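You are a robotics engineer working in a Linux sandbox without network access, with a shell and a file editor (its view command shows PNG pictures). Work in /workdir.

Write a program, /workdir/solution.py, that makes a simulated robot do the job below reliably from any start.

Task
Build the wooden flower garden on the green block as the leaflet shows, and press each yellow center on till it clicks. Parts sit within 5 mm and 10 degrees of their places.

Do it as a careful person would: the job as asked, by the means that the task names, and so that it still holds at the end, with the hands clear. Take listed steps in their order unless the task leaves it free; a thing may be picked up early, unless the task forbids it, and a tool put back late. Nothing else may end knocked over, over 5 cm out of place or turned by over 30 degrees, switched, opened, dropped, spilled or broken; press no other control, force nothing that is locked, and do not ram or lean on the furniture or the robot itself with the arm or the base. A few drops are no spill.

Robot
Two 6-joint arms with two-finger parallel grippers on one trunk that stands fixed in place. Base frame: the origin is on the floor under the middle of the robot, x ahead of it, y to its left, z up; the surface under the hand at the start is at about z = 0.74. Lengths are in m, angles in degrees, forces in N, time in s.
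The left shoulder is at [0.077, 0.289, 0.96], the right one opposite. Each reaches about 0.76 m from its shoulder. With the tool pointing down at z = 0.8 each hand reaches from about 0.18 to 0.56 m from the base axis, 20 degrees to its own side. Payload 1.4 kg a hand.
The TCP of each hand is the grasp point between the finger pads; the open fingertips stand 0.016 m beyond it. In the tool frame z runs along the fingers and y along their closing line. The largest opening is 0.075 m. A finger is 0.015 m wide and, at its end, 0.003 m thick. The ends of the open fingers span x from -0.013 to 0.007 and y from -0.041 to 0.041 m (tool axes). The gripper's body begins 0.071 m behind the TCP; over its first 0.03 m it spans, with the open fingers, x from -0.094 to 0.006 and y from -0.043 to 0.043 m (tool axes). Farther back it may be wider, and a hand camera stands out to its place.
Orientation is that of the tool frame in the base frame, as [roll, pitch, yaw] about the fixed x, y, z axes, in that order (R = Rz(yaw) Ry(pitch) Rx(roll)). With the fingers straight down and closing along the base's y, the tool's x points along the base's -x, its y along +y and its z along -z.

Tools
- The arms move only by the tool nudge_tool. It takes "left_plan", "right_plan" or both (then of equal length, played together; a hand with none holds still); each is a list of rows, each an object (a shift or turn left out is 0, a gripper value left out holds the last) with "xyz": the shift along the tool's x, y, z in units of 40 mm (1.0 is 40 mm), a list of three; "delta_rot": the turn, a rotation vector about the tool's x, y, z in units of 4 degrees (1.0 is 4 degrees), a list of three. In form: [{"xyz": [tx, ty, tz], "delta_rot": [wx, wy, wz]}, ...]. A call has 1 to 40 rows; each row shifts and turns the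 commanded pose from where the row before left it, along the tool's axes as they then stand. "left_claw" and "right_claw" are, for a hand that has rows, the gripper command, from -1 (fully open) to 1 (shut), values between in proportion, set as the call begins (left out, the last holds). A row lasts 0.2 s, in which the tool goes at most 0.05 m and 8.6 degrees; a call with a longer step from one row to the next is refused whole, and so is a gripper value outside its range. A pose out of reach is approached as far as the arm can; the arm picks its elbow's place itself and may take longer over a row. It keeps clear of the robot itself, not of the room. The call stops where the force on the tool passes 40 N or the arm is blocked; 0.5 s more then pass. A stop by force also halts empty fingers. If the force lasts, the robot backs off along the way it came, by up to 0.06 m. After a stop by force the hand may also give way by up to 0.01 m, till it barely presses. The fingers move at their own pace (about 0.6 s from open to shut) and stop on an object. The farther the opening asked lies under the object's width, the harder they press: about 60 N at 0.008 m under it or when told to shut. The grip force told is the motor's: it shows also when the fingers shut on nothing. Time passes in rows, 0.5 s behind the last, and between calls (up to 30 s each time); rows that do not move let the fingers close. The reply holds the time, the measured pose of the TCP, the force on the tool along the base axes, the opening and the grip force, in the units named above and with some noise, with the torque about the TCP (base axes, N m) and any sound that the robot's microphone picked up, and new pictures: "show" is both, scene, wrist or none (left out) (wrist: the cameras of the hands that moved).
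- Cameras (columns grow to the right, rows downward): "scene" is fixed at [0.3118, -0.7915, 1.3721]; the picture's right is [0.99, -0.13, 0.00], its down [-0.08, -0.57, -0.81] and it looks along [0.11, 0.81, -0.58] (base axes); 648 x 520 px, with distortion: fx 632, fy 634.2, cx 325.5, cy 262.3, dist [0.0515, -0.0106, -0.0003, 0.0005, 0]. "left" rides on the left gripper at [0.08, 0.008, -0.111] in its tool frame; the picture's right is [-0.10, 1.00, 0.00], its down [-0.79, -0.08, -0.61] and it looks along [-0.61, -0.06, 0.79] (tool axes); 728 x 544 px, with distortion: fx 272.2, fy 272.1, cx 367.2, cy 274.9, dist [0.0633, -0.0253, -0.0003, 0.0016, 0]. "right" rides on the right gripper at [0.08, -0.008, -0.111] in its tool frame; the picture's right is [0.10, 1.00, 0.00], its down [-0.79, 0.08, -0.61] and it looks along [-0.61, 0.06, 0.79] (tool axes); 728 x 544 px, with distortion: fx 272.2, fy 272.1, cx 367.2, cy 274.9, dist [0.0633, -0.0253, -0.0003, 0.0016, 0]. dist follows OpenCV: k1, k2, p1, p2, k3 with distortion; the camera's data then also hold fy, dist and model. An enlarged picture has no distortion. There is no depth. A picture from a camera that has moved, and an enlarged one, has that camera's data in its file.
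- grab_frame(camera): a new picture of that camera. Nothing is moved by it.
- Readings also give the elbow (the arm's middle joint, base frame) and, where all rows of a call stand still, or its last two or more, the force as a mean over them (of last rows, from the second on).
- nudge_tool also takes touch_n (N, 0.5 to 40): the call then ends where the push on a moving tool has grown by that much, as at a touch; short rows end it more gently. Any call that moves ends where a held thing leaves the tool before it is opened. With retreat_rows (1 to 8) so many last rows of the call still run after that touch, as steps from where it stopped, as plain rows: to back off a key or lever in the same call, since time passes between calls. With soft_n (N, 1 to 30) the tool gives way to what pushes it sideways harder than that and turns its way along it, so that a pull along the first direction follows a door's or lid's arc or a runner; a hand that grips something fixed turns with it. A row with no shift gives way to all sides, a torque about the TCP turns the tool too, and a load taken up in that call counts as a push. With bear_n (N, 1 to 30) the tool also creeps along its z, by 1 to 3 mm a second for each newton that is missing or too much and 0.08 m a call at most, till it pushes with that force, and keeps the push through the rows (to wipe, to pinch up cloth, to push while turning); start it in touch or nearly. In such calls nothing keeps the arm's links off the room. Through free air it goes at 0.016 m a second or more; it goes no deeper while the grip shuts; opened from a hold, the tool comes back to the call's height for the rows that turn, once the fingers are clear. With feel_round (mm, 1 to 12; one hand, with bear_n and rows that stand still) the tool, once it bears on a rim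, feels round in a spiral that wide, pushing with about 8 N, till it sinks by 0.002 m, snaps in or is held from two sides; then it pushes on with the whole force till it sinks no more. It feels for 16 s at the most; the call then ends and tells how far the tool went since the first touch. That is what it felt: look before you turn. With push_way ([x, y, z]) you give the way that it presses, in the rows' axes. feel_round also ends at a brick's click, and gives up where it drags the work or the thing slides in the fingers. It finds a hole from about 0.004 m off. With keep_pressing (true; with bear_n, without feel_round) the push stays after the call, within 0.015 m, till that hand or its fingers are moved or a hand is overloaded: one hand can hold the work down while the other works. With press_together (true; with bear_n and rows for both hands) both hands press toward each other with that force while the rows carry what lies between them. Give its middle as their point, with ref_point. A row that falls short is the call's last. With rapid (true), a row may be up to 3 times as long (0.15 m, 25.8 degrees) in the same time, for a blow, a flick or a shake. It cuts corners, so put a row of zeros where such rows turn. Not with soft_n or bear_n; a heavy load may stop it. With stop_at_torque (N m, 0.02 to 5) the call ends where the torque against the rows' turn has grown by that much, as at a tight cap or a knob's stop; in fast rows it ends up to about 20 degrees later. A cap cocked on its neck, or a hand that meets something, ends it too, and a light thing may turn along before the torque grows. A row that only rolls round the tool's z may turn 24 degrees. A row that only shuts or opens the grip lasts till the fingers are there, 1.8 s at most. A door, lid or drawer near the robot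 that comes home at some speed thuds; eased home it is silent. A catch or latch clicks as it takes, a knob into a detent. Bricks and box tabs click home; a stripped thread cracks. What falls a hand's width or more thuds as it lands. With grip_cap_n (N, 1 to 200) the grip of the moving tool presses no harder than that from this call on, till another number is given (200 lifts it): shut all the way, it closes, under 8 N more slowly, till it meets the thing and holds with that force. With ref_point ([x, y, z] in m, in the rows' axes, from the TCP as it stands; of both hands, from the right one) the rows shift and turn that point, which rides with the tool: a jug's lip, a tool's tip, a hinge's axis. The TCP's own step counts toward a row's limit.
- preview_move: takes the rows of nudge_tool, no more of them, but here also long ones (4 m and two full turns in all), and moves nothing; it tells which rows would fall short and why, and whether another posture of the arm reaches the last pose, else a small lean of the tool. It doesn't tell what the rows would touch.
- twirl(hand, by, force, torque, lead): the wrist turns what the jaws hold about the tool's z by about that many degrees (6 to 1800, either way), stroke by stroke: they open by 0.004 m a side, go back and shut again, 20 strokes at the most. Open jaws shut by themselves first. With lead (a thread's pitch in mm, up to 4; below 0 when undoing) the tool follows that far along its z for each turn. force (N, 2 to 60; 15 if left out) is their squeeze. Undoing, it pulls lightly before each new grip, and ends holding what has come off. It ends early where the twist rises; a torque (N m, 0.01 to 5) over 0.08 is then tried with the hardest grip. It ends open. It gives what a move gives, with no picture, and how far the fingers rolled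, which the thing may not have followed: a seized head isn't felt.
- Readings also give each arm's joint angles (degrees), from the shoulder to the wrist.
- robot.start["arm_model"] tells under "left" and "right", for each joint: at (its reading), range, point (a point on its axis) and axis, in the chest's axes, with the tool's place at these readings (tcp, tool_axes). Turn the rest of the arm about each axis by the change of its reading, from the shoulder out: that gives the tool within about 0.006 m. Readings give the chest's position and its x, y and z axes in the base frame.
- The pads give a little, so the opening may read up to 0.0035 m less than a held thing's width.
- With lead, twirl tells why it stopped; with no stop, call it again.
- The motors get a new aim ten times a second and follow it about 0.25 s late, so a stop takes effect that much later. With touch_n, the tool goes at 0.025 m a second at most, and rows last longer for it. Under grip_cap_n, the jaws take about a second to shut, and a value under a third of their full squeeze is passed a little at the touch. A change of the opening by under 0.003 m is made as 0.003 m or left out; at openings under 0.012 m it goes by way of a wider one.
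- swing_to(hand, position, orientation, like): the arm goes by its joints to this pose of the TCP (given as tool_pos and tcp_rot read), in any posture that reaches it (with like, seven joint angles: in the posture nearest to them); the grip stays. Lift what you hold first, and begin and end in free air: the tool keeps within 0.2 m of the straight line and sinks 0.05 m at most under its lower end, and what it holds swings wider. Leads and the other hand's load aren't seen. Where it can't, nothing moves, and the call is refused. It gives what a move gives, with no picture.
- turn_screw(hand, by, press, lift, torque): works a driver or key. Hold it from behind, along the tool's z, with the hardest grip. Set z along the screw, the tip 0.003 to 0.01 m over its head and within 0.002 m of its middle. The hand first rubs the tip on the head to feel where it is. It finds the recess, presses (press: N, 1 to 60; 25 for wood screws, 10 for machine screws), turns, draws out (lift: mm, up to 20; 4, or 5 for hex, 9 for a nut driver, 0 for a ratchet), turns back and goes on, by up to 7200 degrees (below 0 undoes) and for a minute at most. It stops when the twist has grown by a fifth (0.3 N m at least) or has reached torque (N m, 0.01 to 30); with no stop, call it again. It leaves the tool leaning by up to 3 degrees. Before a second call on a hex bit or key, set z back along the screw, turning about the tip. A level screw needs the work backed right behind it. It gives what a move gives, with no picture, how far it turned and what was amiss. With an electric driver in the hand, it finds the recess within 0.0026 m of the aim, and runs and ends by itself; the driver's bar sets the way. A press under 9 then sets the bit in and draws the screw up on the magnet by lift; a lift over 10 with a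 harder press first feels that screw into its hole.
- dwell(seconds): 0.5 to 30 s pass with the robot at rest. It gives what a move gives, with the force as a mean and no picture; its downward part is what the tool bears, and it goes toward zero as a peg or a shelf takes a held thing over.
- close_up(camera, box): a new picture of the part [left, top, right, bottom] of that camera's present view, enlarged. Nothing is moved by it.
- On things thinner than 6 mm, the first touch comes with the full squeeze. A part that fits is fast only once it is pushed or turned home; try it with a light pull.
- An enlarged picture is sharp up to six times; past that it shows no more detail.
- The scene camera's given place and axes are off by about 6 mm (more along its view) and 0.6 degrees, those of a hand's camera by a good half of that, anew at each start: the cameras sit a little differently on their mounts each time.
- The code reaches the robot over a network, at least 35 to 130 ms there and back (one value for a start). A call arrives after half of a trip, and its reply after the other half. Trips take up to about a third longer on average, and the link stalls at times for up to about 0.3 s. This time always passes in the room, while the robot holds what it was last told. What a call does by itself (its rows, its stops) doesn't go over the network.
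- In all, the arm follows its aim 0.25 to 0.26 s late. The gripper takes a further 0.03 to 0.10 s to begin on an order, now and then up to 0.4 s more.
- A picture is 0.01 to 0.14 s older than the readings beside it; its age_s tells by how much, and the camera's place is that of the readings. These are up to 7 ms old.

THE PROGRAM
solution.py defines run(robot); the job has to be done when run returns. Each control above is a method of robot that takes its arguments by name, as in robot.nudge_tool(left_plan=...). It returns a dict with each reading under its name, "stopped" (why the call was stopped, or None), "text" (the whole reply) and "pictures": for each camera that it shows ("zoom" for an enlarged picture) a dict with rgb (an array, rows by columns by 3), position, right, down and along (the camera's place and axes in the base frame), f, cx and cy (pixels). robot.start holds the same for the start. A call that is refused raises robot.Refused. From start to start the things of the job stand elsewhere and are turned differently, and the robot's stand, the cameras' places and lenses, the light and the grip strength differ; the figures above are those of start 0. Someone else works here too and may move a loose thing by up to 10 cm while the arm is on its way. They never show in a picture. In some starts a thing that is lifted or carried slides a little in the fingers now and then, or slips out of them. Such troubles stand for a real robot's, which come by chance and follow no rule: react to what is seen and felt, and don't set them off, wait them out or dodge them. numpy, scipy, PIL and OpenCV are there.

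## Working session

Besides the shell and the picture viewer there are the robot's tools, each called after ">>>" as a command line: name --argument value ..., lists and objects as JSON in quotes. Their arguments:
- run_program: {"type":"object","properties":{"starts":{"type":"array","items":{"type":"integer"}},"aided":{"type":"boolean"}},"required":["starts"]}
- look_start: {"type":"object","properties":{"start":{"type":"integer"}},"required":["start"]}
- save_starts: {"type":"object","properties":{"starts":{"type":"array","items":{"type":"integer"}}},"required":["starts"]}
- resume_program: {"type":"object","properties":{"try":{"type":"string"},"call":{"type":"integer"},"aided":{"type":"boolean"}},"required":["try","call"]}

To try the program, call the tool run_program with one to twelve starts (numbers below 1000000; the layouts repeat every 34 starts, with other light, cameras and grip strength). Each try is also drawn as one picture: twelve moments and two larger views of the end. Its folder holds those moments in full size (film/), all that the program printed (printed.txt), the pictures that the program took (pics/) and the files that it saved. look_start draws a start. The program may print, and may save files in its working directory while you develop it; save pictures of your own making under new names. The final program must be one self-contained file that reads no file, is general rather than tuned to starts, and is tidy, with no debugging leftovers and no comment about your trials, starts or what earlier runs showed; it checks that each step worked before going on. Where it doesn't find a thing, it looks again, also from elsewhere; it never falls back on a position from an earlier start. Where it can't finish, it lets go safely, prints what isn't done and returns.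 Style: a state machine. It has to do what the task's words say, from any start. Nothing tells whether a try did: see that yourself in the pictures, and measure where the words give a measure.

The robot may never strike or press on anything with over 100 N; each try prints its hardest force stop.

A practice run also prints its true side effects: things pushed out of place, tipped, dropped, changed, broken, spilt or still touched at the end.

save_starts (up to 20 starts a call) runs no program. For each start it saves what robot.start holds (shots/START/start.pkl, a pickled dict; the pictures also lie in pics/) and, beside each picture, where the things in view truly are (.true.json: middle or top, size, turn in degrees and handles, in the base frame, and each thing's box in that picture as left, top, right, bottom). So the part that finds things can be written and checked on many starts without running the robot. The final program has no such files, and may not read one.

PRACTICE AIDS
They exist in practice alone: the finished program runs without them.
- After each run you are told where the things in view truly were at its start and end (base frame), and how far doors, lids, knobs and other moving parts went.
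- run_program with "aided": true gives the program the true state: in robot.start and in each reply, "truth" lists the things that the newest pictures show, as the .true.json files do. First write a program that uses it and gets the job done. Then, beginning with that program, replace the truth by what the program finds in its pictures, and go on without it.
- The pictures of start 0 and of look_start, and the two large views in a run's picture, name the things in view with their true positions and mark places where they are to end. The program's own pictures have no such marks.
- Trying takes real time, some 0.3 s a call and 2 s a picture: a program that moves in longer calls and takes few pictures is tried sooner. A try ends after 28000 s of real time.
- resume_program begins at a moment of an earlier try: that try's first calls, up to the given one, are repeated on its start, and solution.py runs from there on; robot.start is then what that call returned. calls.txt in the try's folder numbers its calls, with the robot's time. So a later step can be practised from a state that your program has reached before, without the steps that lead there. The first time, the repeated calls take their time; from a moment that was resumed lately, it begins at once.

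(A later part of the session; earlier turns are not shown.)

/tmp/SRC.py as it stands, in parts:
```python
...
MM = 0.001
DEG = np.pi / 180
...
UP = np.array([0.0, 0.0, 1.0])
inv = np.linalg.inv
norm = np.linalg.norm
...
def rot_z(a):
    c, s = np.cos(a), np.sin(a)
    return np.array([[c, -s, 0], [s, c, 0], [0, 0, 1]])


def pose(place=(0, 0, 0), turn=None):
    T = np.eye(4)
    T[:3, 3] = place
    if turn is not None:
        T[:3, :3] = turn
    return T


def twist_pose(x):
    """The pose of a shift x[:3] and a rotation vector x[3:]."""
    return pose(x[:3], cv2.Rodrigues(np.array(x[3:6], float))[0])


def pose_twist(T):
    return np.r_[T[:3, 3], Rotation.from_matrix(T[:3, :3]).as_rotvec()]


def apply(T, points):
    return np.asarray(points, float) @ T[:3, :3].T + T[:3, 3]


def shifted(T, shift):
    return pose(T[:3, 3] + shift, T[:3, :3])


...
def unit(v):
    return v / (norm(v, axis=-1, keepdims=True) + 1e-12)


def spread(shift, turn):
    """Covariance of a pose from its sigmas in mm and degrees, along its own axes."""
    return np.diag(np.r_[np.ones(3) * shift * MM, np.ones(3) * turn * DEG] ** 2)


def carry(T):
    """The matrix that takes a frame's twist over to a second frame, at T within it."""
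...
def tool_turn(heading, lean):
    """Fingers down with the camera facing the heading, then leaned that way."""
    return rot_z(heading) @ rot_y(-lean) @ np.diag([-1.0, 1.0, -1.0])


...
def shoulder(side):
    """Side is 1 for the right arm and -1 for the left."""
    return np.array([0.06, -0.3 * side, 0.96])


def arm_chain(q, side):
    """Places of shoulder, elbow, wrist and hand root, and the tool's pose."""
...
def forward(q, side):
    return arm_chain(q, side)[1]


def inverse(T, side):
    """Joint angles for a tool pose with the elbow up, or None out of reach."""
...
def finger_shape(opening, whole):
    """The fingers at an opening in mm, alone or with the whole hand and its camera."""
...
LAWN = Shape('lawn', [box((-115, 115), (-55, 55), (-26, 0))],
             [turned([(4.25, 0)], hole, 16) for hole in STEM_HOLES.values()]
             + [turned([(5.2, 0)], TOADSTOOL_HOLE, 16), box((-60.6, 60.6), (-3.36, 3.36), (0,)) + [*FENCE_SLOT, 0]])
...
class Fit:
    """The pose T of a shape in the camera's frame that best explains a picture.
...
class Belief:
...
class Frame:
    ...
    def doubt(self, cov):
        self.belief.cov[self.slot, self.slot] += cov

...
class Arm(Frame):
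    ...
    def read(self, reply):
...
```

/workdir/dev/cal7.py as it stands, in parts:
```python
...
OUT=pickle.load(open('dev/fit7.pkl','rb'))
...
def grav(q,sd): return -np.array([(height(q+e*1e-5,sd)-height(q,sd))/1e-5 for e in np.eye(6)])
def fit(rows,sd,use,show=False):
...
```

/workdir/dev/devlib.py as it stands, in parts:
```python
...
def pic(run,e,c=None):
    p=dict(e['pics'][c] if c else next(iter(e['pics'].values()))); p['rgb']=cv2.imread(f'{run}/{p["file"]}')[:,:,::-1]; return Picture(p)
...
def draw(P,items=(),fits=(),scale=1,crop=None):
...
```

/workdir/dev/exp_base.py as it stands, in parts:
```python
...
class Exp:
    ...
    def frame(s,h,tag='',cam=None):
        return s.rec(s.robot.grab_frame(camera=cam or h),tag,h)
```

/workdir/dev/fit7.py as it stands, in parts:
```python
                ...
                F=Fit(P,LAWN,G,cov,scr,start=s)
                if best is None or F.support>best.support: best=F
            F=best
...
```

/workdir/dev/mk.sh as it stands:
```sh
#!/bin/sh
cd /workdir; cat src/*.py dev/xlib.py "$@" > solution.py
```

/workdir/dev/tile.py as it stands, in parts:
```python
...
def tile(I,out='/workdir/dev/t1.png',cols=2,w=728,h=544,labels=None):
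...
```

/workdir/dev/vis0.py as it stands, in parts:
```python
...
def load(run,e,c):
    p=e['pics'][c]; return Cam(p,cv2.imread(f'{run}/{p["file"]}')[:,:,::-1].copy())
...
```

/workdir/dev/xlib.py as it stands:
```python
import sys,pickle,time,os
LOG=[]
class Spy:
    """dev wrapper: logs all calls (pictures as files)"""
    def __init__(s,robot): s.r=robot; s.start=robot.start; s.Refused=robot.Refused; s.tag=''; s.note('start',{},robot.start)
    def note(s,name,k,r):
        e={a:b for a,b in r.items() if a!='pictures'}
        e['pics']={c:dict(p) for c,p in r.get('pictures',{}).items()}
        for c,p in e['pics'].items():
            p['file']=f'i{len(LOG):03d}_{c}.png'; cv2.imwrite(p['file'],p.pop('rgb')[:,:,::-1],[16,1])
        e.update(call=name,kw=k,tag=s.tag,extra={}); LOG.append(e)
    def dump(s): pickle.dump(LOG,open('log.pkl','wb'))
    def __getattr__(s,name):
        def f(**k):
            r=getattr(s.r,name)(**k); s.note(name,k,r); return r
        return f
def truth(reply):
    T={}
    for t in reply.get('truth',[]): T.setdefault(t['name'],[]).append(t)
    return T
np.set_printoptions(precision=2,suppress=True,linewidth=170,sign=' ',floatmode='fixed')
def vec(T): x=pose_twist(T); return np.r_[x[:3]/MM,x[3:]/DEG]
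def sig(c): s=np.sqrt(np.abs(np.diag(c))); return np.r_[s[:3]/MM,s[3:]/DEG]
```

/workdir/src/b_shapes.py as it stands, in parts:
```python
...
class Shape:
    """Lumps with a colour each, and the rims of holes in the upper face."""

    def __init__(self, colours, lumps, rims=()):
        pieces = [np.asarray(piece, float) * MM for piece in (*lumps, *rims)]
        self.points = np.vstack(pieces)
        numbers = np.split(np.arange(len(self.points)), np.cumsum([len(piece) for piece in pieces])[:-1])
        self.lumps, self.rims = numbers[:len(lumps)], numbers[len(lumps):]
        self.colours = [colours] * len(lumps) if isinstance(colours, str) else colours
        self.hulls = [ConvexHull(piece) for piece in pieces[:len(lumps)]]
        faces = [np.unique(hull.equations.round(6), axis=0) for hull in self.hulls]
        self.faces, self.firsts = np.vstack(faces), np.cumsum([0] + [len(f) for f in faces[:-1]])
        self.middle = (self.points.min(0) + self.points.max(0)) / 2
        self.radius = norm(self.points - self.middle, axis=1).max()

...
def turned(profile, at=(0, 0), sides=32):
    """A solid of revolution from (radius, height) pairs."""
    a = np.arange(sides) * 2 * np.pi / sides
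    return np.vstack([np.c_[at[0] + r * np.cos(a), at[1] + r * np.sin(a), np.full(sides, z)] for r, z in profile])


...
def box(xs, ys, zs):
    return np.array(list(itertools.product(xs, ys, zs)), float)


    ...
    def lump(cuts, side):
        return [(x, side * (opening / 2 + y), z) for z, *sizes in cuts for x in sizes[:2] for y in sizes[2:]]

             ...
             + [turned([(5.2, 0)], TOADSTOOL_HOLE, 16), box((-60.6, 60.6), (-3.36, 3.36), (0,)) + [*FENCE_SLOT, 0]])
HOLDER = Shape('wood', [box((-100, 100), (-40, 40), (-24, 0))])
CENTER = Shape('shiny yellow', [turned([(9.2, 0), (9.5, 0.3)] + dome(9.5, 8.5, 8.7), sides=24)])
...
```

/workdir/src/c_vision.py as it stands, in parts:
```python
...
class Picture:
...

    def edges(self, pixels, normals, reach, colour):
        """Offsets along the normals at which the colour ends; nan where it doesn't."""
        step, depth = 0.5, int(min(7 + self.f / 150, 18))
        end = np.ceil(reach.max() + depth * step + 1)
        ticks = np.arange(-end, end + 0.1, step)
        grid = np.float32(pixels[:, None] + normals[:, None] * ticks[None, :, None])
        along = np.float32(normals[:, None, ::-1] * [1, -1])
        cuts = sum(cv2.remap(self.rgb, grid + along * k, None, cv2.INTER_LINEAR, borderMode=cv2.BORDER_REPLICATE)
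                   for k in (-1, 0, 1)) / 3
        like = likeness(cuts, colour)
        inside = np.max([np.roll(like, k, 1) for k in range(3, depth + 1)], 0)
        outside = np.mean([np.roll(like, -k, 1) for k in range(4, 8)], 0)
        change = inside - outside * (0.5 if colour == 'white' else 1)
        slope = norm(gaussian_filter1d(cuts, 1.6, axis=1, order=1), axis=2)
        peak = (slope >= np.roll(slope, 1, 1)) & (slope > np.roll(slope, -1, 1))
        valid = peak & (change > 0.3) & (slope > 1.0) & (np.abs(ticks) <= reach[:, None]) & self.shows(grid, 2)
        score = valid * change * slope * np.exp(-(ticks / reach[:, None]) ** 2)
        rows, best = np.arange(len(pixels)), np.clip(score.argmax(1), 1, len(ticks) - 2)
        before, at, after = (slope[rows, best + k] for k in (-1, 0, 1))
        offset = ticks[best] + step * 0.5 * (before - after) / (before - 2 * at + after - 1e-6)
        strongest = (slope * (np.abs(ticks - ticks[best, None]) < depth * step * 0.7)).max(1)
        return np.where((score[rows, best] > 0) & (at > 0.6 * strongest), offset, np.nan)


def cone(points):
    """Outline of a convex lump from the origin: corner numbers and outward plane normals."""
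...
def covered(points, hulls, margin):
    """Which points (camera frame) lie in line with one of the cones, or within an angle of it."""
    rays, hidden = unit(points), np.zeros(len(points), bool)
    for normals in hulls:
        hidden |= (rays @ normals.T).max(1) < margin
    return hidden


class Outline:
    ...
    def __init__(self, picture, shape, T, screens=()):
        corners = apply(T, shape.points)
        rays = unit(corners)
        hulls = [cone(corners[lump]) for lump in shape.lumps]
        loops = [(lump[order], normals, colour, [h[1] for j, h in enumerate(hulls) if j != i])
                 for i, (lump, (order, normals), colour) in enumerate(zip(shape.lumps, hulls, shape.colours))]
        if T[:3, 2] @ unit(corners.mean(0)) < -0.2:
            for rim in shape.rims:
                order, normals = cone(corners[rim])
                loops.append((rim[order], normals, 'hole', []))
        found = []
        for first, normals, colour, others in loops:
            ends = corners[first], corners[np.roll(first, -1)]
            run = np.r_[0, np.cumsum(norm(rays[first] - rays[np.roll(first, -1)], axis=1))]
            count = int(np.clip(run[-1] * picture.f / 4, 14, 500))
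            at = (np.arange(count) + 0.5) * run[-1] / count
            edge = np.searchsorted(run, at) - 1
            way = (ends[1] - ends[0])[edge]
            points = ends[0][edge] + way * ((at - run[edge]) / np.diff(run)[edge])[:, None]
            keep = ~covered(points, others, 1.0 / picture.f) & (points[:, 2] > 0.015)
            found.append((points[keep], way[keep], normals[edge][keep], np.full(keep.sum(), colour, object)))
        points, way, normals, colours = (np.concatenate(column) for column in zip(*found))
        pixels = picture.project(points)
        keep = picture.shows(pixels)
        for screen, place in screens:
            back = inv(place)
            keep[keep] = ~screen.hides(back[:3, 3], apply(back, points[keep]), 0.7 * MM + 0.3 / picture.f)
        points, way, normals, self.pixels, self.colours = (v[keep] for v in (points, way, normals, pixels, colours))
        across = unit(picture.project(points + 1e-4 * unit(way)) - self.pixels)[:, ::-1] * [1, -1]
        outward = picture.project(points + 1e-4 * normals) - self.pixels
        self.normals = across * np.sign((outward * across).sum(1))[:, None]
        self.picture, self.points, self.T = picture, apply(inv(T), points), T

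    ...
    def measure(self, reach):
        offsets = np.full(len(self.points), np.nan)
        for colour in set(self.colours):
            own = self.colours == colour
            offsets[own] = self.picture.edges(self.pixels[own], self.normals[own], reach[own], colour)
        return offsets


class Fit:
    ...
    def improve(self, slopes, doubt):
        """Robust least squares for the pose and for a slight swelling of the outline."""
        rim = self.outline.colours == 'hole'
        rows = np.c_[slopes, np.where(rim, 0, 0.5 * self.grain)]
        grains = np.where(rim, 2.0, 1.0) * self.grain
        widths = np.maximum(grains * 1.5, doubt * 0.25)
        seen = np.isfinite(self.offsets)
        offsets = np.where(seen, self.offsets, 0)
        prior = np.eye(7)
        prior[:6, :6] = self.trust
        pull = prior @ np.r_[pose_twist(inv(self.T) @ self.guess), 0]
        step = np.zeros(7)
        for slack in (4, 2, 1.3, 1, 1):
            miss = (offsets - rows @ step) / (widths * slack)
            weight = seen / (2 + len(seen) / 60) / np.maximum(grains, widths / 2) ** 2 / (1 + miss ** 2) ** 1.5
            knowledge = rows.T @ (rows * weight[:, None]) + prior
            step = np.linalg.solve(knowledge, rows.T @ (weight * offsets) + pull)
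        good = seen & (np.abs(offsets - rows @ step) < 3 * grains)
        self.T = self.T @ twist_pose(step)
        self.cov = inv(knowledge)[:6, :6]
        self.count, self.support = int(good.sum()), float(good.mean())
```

View /workdir/dev/t1.png

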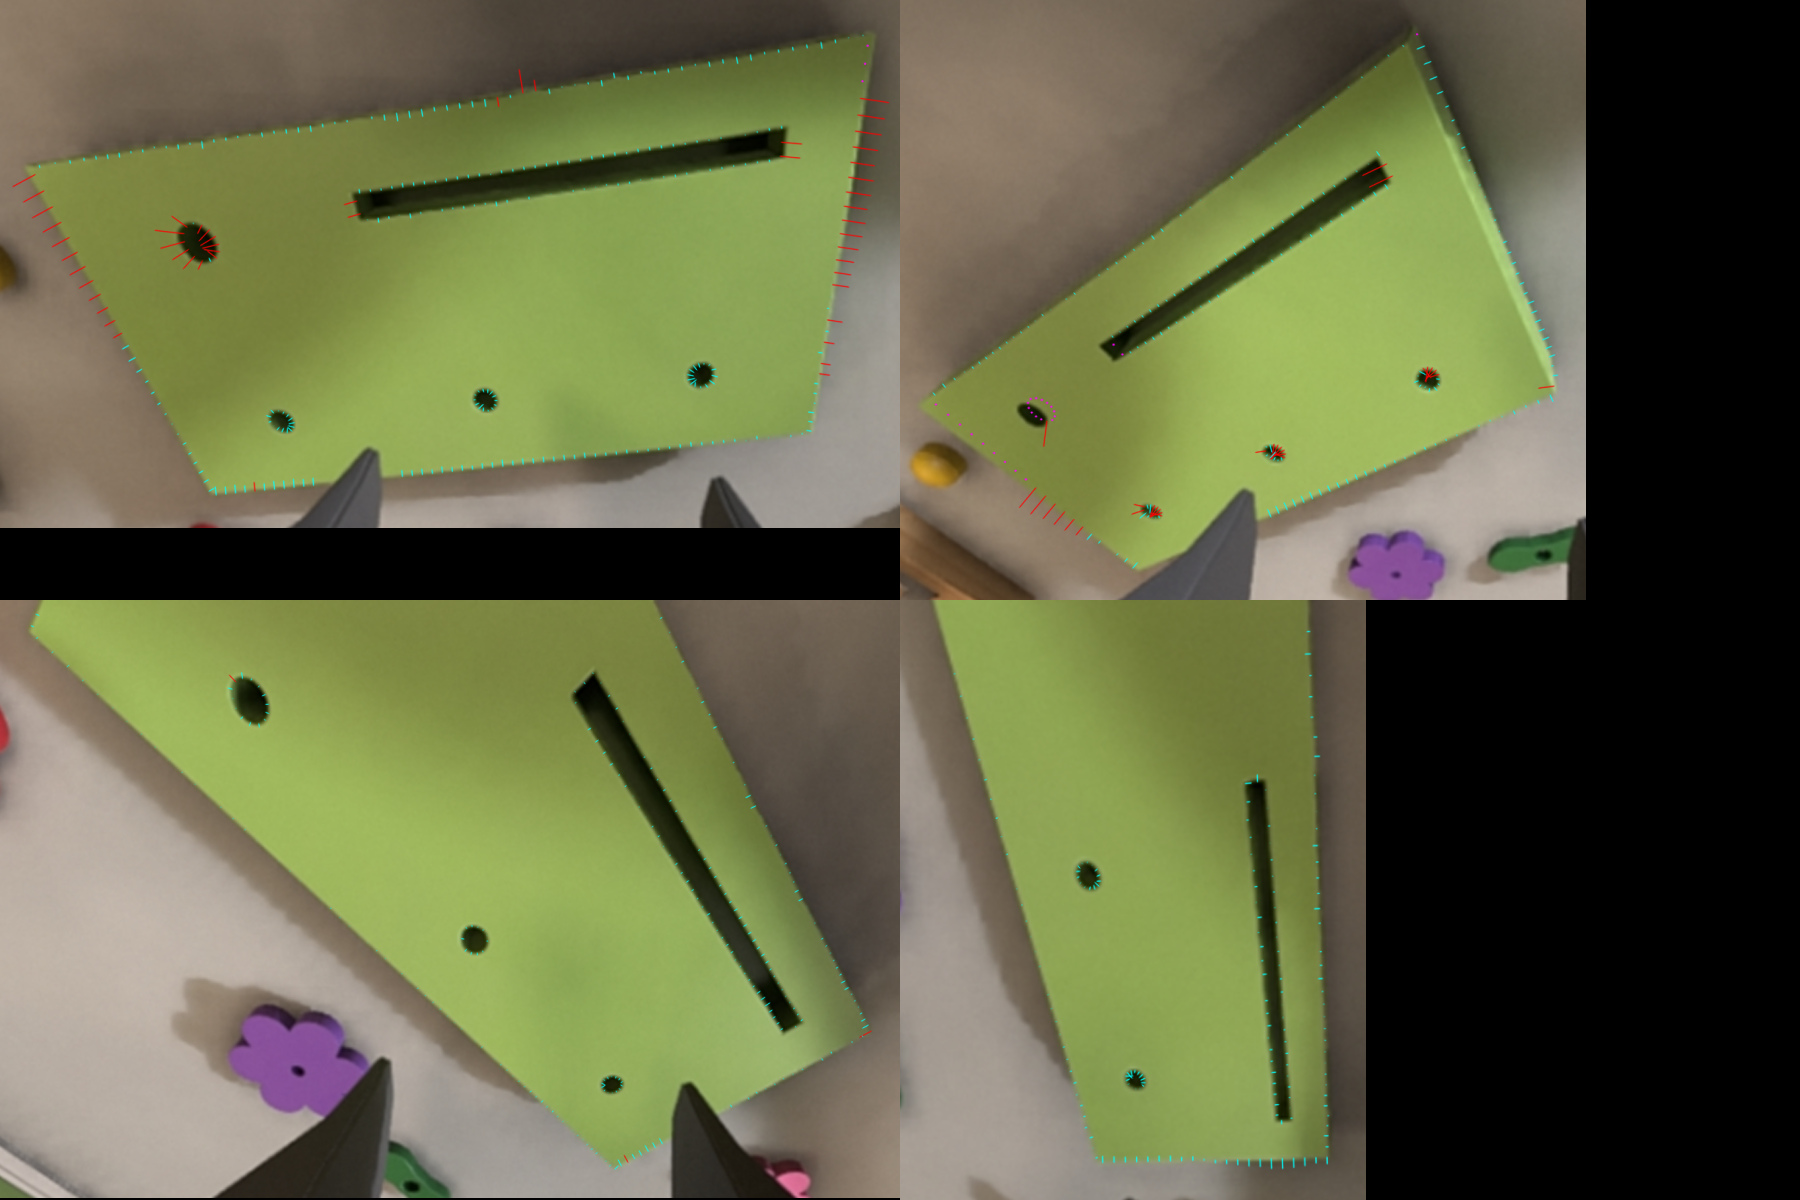

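```bash
cd /workdir; python3 - <<'E'
s=open('src/b_shapes.py').read()
s=s.replace('''    """Lumps with a colour each, and the rims of holes in the upper face."""
''','''    """Lumps with a colour each.  A shape with rims has a flat upper face with holes in it."""
''')
s=s.replace('''        self.colours = [colours]''','''        self.tops = [lump[self.points[lump, 2] == self.points[lump, 2].max()] for lump in self.lumps if rims]
        self.colours = [colours]''')
s=s.replace("HOLDER = Shape('wood', [box((-100, 100), (-40, 40), (-24, 0))])","HOLDER = Shape('wood', [box((-100, 100), (-40, 40), (-24, 0))], [turned([(5.8, 0)], (75, 0), 16)])")
open('src/b_shapes.py','w').write(s)
s=open('src/c_vision.py').read()
s=s.replace('''    def edges(self, pixels, normals, reach, colour):
        """Offsets along the normals at which the colour ends; nan where it doesn't."""''','''    def edges(self, pixels, normals, reach, colour, crease):
        """Offsets along the normals at which the colour ends, or just changes at a crease; else nan."""''')
s=s.replace("change = inside - outside * (0.5 if colour == 'white' else 1)","change = inside - outside * np.where(crease, 0.2, 0.5 if colour == 'white' else 1)[:, None]")
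a=s.index("        hulls = [cone(corners[lump])"); b=s.index("        found = []")
s=s[:a]+'''        groups = [(shape.lumps, shape.colours, False)]
        if T[:3, 2] @ unit(corners.mean(0)) < -0.2:
            groups += [(shape.tops, shape.colours, True), (shape.rims, ['hole'] * len(shape.rims), False)]
        loops, bodies = [], []
        for pieces, colours, crease in groups:
            hulls = [cone(corners[piece]) for piece in pieces]
            bodies = bodies or [normals for _, normals in hulls]
            for k, (order, normals) in enumerate(hulls):
                others = [other for j, (_, other) in enumerate(hulls) if j != k]
                loops.append((pieces[k][order], normals, colours[k], others, crease))
'''+s[b:]
s=s.replace("for first, normals, colour, others in loops:","for first, normals, colour, others, crease in loops:")
s=s.replace('''            found.append((points[keep], way[keep], normals[edge][keep], np.full(keep.sum(), colour, object)))
        points, way, normals, colours = (np''','''            if crease:
                keep &= covered(points, bodies, -1.0 / picture.f)
            found.append((points[keep], way[keep], normals[edge][keep], np.full(keep.sum(), colour, object),
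                          np.full(keep.sum(), crease)))
        points, way, normals, colours, creases = (np''')
s=s.replace('''        points, way, normals, self.pixels, self.colours = (v[keep] for v in (points, way, normals, pixels, colours))
''','''        points, way, normals = points[keep], way[keep], normals[keep]
        self.pixels, self.colours, self.creases = pixels[keep], colours[keep], creases[keep]
''')
s=s.replace("self.picture.edges(self.pixels[own], self.normals[own], reach[own], colour)","self.picture.edges(self.pixels[own], self.normals[own], reach[own], colour,\n                                              self.creases[own])")
s=s.replace("self.count, self.support = int(good.sum()), float(good.mean())","self.count, self.support = int(good.sum()), good.sum() / max((good | ~self.outline.creases).sum(), 1)")
open('src/c_vision.py','w').write(s)
s=open('dev/fit7.py').read()
s=s.replace("F.support>best.support","F.count>best.count")
open('dev/fit7.py','w').write(s)
E
python3 dev/fit7.py 2>&1 | head -30; cat > dev/t.py <<'E'
from cal7 import *
for key in OUT:
    rows=[r for r in OUT[key] if r['tag'] in('big','small','over') and (key[0] in(0,28) or r['i']<50 or key[1]=='left')]; sd=1 if key[1]=='right' else -1
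    for use in(['off','base','mount','back'],['off','base','mount','back','flex'],['off','base','mount','flex','back','sgn','tool'])[:3 if sd==1 else 1]:
        c,e,er=fit(rows,sd,use,len(use)==5); print(key,use[3:],'%.2f'%c,e,np.abs(er).max(0))
E
python3 dev/t.py
```

```text
0 right 58 mean [-1.56  4.21  1.03  0.84 -1.74  0.31] sd [ 1.34  1.35  1.38  0.27  0.38  0.14] sig [ 0.18  0.10  0.30  0.16  0.14  0.07]
0 left 19 mean [-0.63 -4.82  1.30 -1.31 -1.89 -0.96] sd [ 1.36  2.33  1.34  0.32  0.55  0.25] sig [ 0.44  0.15  0.57  0.27  0.15  0.09]
fail 4 right 51 0.0 0
fail 4 right 52 0.096045197740113 17
4 right 56 mean [-0.53  2.45 -0.33 -0.97 -2.37  2.41] sd [ 1.44  1.41  1.81  0.25  0.34  0.33] sig [ 0.16  0.09  0.30  0.16  0.15  0.05]
4 left 19 mean [ 2.49  8.14 -2.98  0.98  1.63 -1.72] sd [ 2.14  2.49  2.06  0.67  0.41  0.17] sig [ 0.32  0.15  0.49  0.29  0.15  0.08]
fail 9 right 51 0.11320754716981132 18
fail 9 right 52 0.6372549019607843 130
9 right 55 mean [ 1.39 -2.73  0.27  0.06  0.55 -0.97] sd [ 1.38  0.92  0.82  0.27  0.57  0.19] sig [ 0.16  0.09  0.22  0.17  0.13  0.05]
9 left 19 mean [ 0.41 -5.53  0.67 -0.93 -2.58  0.31] sd [ 1.64  1.27  1.73  0.45  0.39  0.28] sig [ 0.48  0.20  0.53  0.27  0.17  0.10]
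28 right 58 mean [ 1.81 -4.72 -2.51 -1.30  0.97  1.78] sd [ 1.87  1.60  1.60  0.48  0.94  0.19] sig [ 0.16  0.09  0.25  0.15  0.14  0.06]
28 left 19 mean [-4.11  0.18  1.01 -1.45  0.32  4.44] sd [ 1.55  2.05  1.18  0.51  0.91  0.26] sig [ 0.35  0.18  0.48  0.27  0.14  0.08]
(0, 'right') ['back'] 11.68 [ 0.51  0.66  0.52  0.15  0.17  0.09] [ 1.35  2.73  2.12  0.44  0.54  0.28]
     off [-0.04  0.09 -0.21 -1.52 -0.05 -0.27]
     base [-7.53  0.25  0.03 -0.18 -0.59 -0.02]
     mount [-0.12  0.01 -0.52 -0.06 -0.57 -0.02]
     back [-0.13 -0.04 -0.01 -0.03 -0.05 -0.04]
     flex [ 0.00  0.04 -0.01  0.35  0.89  0.00]
(0, 'right') ['back', 'flex'] 9.49 [ 0.47  0.67  0.45  0.15  0.17  0.09] [ 1.58  2.51  2.09  0.35  0.63  0.27]
(0, 'right') ['flex', 'back', 'sgn', 'tool'] 8.75 [ 0.46  0.66  0.42  0.15  0.17  0.09] [ 1.55  2.44  1.98  0.36  0.61  0.27]
(0, 'left') ['back'] 23.97 [ 1.51  0.93  0.64  0.21  0.30  0.23] [ 4.67  2.36  1.12  0.43  0.72  0.54]
(4, 'right') ['back'] 20.59 [ 0.66  0.70  0.64  0.18  0.13  0.18] [ 1.50  1.30  1.53  0.44  0.25  0.39]
     off [ 0.24 -0.85  0.26 -0.93  1.02 -2.14]
     base [-3.99  3.26 -1.37 -0.65 -0.69  0.11]
     mount [-0.13 -0.14  0.30  0.02 -0.30 -0.02]
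     back [-0.11 -0.04  0.00 -0.03 -0.07 -0.07]
     flex [-0.00  0.07 -0.00  0.51  0.41  0.00]
(4, 'right') ['back', 'flex'] 14.81 [ 0.61  0.59  0.53  0.12  0.12  0.16] [ 1.24  1.19  1.40  0.31  0.31  0.36]
(4, 'right') ['flex', 'back', 'sgn', 'tool'] 12.40 [ 0.53  0.63  0.52  0.14  0.11  0.15] [ 1.24  1.19  1.18  0.33  0.29  0.33]
(4, 'left') ['back'] 33.13 [ 0.81  0.94  1.06  0.35  0.21  0.16] [ 1.36  1.92  2.54  1.30  0.54  0.42]
(9, 'right') ['back'] 20.74 [ 0.94  0.60  0.81  0.27  0.49  0.16] [ 4.07  2.09  1.95  0.73  2.21  0.45]
     off [-0.61 -0.84  0.33  0.71 -0.14  0.24]
     base [ 2.29  3.13 -1.39 -0.11  0.04 -0.27]
     mount [-0.29 -0.02 -0.53 -0.31 -0.21  0.03]
     back [-0.11 -0.04 -0.02 -0.02 -0.02 -0.04]
     flex [ 0.00  0.05 -0.01  0.43  0.72 -0.00]
(9, 'right') ['back', 'flex'] 18.17 [ 1.03  0.60  0.74  0.24  0.52  0.16] [ 4.30  2.32  1.87  0.81  2.35  0.44]
(9, 'right') ['flex', 'back', 'sgn', 'tool'] 16.41 [ 0.99  0.60  0.71  0.24  0.52  0.16] [ 4.23  2.41  1.89  0.83  2.36  0.43]
(9, 'left') ['back'] 13.13 [ 0.93  0.71  1.07  0.27  0.37  0.12] [ 3.19  2.15  3.32  0.95  1.01  0.24]
(28, 'right') ['back'] 28.89 [ 1.37  0.64  1.07  0.15  0.74  0.11] [ 6.83  1.71  4.77  0.36  4.07  0.36]
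     off [-0.01  0.00  0.60  0.82 -0.52 -1.71]
     base [ 5.26  0.14 -2.22 -0.34 -1.03 -0.00]
     mount [-0.29 -0.17 -0.30 -0.28  0.30  0.01]
     back [-0.12 -0.04 -0.01 -0.00 -0.05 -0.04]
     flex [-0.00  0.04 -0.02  0.50  0.85 -0.00]
(28, 'right') ['back', 'flex'] 26.64 [ 1.38  0.63  1.04  0.15  0.74  0.11] [ 6.77  1.67  4.81  0.41  4.09  0.35]
(28, 'right') ['flex', 'back', 'sgn', 'tool'] 25.00 [ 1.40  0.62  1.02  0.14  0.74  0.11] [ 6.94  1.78  4.78  0.42  4.07  0.35]
(28, 'left') ['back'] 16.65 [ 0.99  1.10  0.65  0.30  0.27  0.08] [ 3.27  4.32  2.12  1.18  0.74  0.26]
```

```bash
cd /workdir; rm -f dev/t1.png; cat > dev/t.py <<'E'
from cal7 import *
ims=[]
for st,ii in((28,(26,45)),(9,None)):
    run=f'runs/007_start{st}'; L=pickle.load(open(run+'/log.pkl','rb'))
    rows=[r for r in OUT[st,'right'] if r['tag'] in('big','small','over') and (st==28 or r['i']<50)]
    c,e,er=fit(rows,1,['off','base','mount','back','flex'])
    for r,x in zip(rows,er):
        if (ii and r['i'] in ii) or (not ii and abs(x[4])>1):
            T=r['true'].copy(); T[:3,3]-=x[:3]*MM; T[:3,:3]=Rotation.from_rotvec(-x[3:]*DEG).as_matrix()@T[:3,:3]
            G=r['Mi']@inv(T)@r['W']; A=carry(inv(T)@r['W'])
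            P=pic(run,L[r['i']],'right')
            for cov in (A@spread(1,.3)@A.T,A@spread(6,2.5)@A.T):
                F=Fit(P,LAWN,G,cov,[(finger_shape(75,True),r['Mi'])]); print(r['i'],x,F.support,F.count,vec(inv(G)@F.T),F.outline.creases.sum())
            px=F.outline.pixels; ims.append(draw(P,items=[(LAWN,G)],fits=[],scale=3,crop=(*(px.min(0)-15),*(px.max(0)+15))))
tile(ims[:4],cols=2,w=900,h=600)
E
python3 dev/t.py
```

```text
26 [ 6.77  1.00  4.81 -0.06  4.09  0.12] 0.8910256410256411 278 [ 0.10  0.37  0.19  0.02 -0.01 -0.08] 76
26 [ 6.77  1.00  4.81 -0.06  4.09  0.12] 0.825925925925926 223 [ 1.09  1.58 -4.68  4.09 -0.50 -0.12] 30
45 [ 2.79  0.43  2.80 -0.29  0.91  0.01] 1.0 173 [-0.29  0.45 -0.83  0.14  0.07 -0.05] 0
45 [ 2.79  0.43  2.80 -0.29  0.91  0.01] 1.0 172 [-0.45  0.44 -1.80  0.88  0.22 -0.01] 0
2 [ 4.30 -2.32  1.87  0.81  2.35  0.03] 0.8166189111747851 285 [-0.16 -0.48 -0.00 -0.14 -0.06 -0.01] 56
2 [ 4.30 -2.32  1.87  0.81  2.35  0.03] 0.8109965635738832 236 [-0.82  0.09 -2.03  2.33 -0.94 -0.03] 0
```

View /workdir/dev/t1.png

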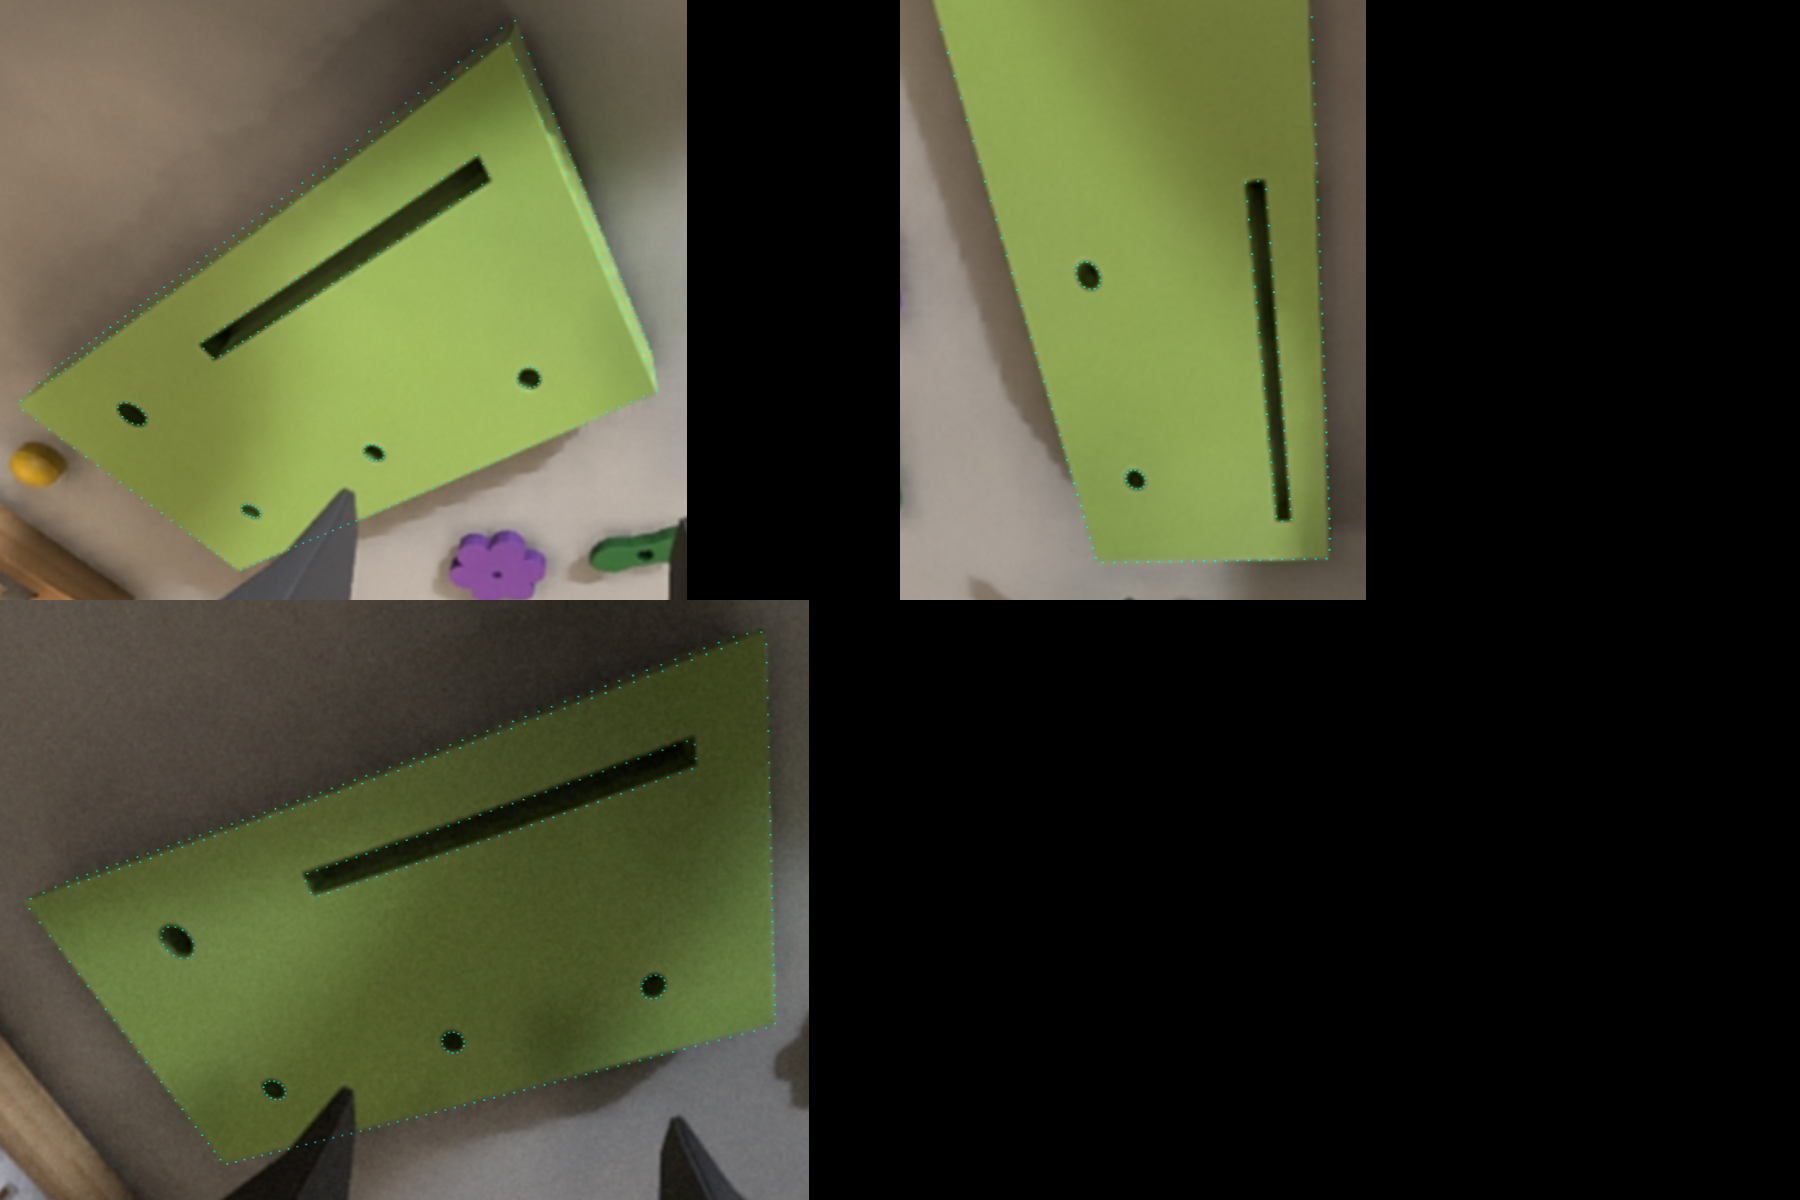

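```bash
cd /workdir
cat > src/e_arm.py <<'E'

# --------------------------------------------------------------------------
# An arm: moving it in spite of soft joints, and knowing where it truly is
# --------------------------------------------------------------------------

FULL_OPENING = 0.075
FRICTION_LAG = np.array([[-0.2, -0.85, -0.45, -0.45, -0.33, -0.35], [0.13, 0.6, 0.6, 0.25, 0.27, 0.28]]) * DEG
BACKLASH = np.array([0.115, 0.04, 0.01, 0.02, 0.05, 0.045]) * DEG
SAG = np.array([0, 0.045, 0, 0.45, 0.7, 0]) * DEG
WANDER = np.array([0.07, 0.05, 0.05, 0.1, 0.1, 0.12]) * DEG


def weight_torques(q, side):
    """Roughly what the arm's own weight puts on each joint, in N m."""
    joints, T = arm_chain(q, side)
    masses = np.vstack([joints, apply(T, [-0.04, 0, -0.1])])
    levers = [np.cross(masses[k + 1:] - joints[k], -UP).T @ [12.3, 6.2, 7.0, 6.9][k:] for k in range(4)]
    across = rot_z(side * q[0])[:, 1]
    axes = [across] * 3 + [side * np.cross(across, unit(joints[3] - joints[2]))]
    return np.r_[0, np.einsum('ij,ij->i', levers, axes), 0]


class Arm(Frame):
    """The tool's frame.

    The filter estimates what the readings miss: per joint an offset, a sag under
    weight and an error that wanders with the posture, and the shoulder's true pose.
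    """

    def __init__(self, robot, belief, name):
        super().__init__(belief, 24)
        self.robot, self.name, self.side = robot, name, 1 if name == 'right' else -1
        self.errors = np.r_[np.zeros(6), SAG, np.zeros(12)]
        self.doubt(np.diag(np.r_[np.full(6, 1.5 * DEG), np.array([0, 0.04, 0.04, 0.25, 0.4, 0]) * DEG, WANDER,
                                 np.full(3, 4 * MM), np.full(3, 0.6 * DEG)] ** 2))
        self.lag, self.loose, self.q = FRICTION_LAG.copy(), np.zeros(6), None
        self.read(robot.start)
        self.aim = self.told

    def true_pose(self, q, errors=None):
        offset, sag, wander, mount = (self.errors if errors is None else errors).reshape(4, 6)
        T = forward(q + self.loose + offset + wander + sag * weight_torques(q, self.side), self.side)
        return shifted(twist_pose(mount) @ shifted(T, -shoulder(self.side)), shoulder(self.side))

    def posture(self, T):
        """The readings at which the tool is truly at T, or None out of reach."""
        told = T
        for _ in range(3):
            q = inverse(told, self.side)
            if q is None:
                return None
            told = told @ inv(self.true_pose(q)) @ T
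        return inverse(told, self.side)

    def world(self):
        return self.true_pose(self.q)

    def levers(self):
        levers, back = np.zeros((6, len(self.belief.cov))), inv(self.world())
        levers[:, self.slot] = np.transpose([pose_twist(back @ self.true_pose(self.q, self.errors + step)) / 1e-5
                                             for step in np.eye(24) * 1e-5])
        return levers

    def correct(self, step):
        self.errors = self.errors + step

    def arrive(self, q):
        """Account for a change of the joint readings."""
        if self.q is not None:
            self.loose = np.clip(self.loose - (q - self.q), -BACKLASH, BACKLASH)
            travel = np.abs(q - self.q)
            kept = np.exp(-travel.max() / (25 * DEG)) * (1 - 0.25 * np.minimum(travel / (0.3 * DEG), 1))
            own = np.arange(12, 18) + self.slot.start
            self.errors[12:18] *= kept
            self.belief.cov[own, :] *= kept[:, None]
            self.belief.cov[:, own] *= kept
            self.belief.cov[own, own] += (1 - kept ** 2) * WANDER ** 2
        self.q = q

    def read(self, reply):
        name = self.name
        turn = Rotation.from_euler('xyz', reply[name + '_tcp_rot'], degrees=True).as_matrix()
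        self.told = pose(reply[name + '_tool_pos'], turn)
        q = inverse(self.told, self.side)
        self.arrive(np.delete(reply[name + '_joint angles'], 2) * DEG if q is None else q)
        self.opening, self.squeeze = reply[name + '_opening'], reply[name + '_finger_force']
        self.force, self.reply = np.array(reply[name + '_ft_force']), reply

    def send(self, aims, still=0, **options):
        """Take the commanded pose through the aims, one row each.  False if that was cut short."""
        aims = list(aims) + [aims[-1] if len(aims) else self.aim] * still
        for first in range(0, len(aims), 40):
            rows = []
            for aim in aims[first:first + 40]:
                step = pose_twist(inv(self.aim) @ aim)
                rows.append({'xyz': (step[:3] / 0.04).tolist(), 'delta_rot': (step[3:] / (4 * DEG)).tolist()})
                self.aim = aim
            self.read(self.robot.nudge_tool(**{self.name + '_plan': rows}, **options))
            if self.reply['stopped'] or 'out of reach' in self.reply['text']:
                self.aim = self.told
                return False
        return True

    def follow(self, path, stride=0.04, **options):
        """Go through joint postures.  Each command leads by what friction makes its joint lag."""
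        here, command = self.q, inverse(self.aim, self.side)
        command, aims = here if command is None else command, [self.aim]
        for goal in path:
            self.arrive(here)
            travel, forth = np.abs(goal - here), (goal > here).astype(int)
            lead = np.where(travel > 0.04 * DEG, self.lag[forth, range(6)], command - here)
            for target, length in ((here + lead, 0.04), (goal + lead, stride)):
                ends = [forward(command + (target - command) * share, self.side) for share in np.linspace(0, 1, 5)]
                steps = np.array([pose_twist(inv(a) @ b) for a, b in zip(ends, ends[1:])])
                rows = 4 * max(norm(steps[:, :3], axis=1).max(), norm(steps[:, 3:], axis=1).max() / 3.3) / length
                shares = np.linspace(0, 1, int(rows) + 2)[1:] if rows > 0.002 else []
                aims += [forward(command + (target - command) * share, self.side) for share in shares]
                command = target
            start, here = here, goal
        done = self.send(aims[1:], **{'still': 1, **options})
        if done:
            slid = (travel > 0.3 * DEG) & ((self.q - start) * (goal - start) > 0)
            self.lag[forth, range(6)] += 0.7 * slid * np.clip(goal - self.q, -0.5 * DEG, 0.5 * DEG)
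        return done
E
cat > dev/e4.py <<'E'
def run(robot):
    R=Spy(robot)
    try: exp(R)
    finally: R.dump()
def exp(R):
    B=Belief(); A={h:Arm(R,B,h) for h in('right','left')}; a=A['right']
    rng=np.random.default_rng(1)
    A['left'].follow([inverse(pose([.24,.36,1.05],tool_turn(0,10*DEG)),-1)])
    def err(T): return (a.told[:3,3]-T[:3,3])/MM
    a.follow([inverse(pose([.33,-.1,.96],tool_turn(0,0)),1)])
    for k in range(12):
        T=pose([rng.uniform(.28,.42),rng.uniform(-.14,-.03),rng.uniform(.82,.93)],tool_turn(rng.uniform(-.3,1.2),rng.uniform(0,.35))); q=inverse(T,1)
        mode=k%3; stride=(.004,.01,.004)[mode]
        back=inverse(shifted(T,[0,0,.014]),1); d=q-back
        d=np.where(np.abs(d)<.5*DEG,np.where(np.abs(d)>.1*DEG,np.sign(d),[1,1,1,1,1,1])*.5*DEG,d)
        out=[]
        if mode<2:
            for i in range(5):
                a.follow([q-1.3*d]); a.follow([q],stride=stride); out.append(err(T))
        else:
            a.follow([q-1.3*d]); a.follow([q],stride=stride); out.append(err(T)); c=q+FRICTION_LAG.mean(0); w=(FRICTION_LAG[1]-FRICTION_LAG[0])/2
            for i in range(4):
                amps=np.linspace(1.7,.5,9)*(-1)**np.arange(9)
                a.send([forward(c+m*w*[1,1,-1,1,-1,1],1) for m in np.r_[np.repeat(amps,2),0]],still=1); out.append(err(T)); c=c+.8*(q-a.q)
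        T0=a.told; dn=[]
        for dz in(3,7,14):
            g=inverse(shifted(T0,[0,0,-dz*MM]),1); a.follow([g],stride=.003); dn.append(err(shifted(T0,[0,0,-dz*MM])))
        print(mode,' '.join('%5.1f%5.1f%5.1f |'%tuple(o) for o in out),'DOWN',' '.join('%5.1f%5.1f%5.1f |'%tuple(o) for o in dn))
    p=shifted(a.told,[0,0,.02]); e=Rotation.from_matrix(p[:3,:3]).as_euler('xyz',degrees=True)
    r=R.swing_to(hand='right',position=p[:3,3].tolist(),orientation=e.tolist()); a.read(r); print('swing',(a.q-inverse(p,1))/DEG,r['time']-LOG[-2]['time'],r['text'][-300:])
    r=R.preview_move(right_plan=[{'xyz':[0,0,-1]},{'xyz':[9,0,0]}]); print({k:v for k,v in r.items()})
    r=R.grab_frame(camera='right'); print(list(r))
E
python3 - <<'E'
import sys; sys.path.insert(0,'/workdir/dev')
from cal7 import *
for sd in(1,-1):
    q=np.array([30,30,90,40,70,20])*DEG; print(grav(q,sd),weight_torques(q,sd))
E
dev/mk.sh dev/e4.py
```

```text
[-0.00  9.61  5.34  0.47  0.15 -0.01] [ 0.00  9.62  5.34  0.47  0.16  0.00]
[-0.00  9.61  5.34  0.47  0.15 -0.01] [ 0.00  9.62  5.34  0.47  0.16  0.00]
```

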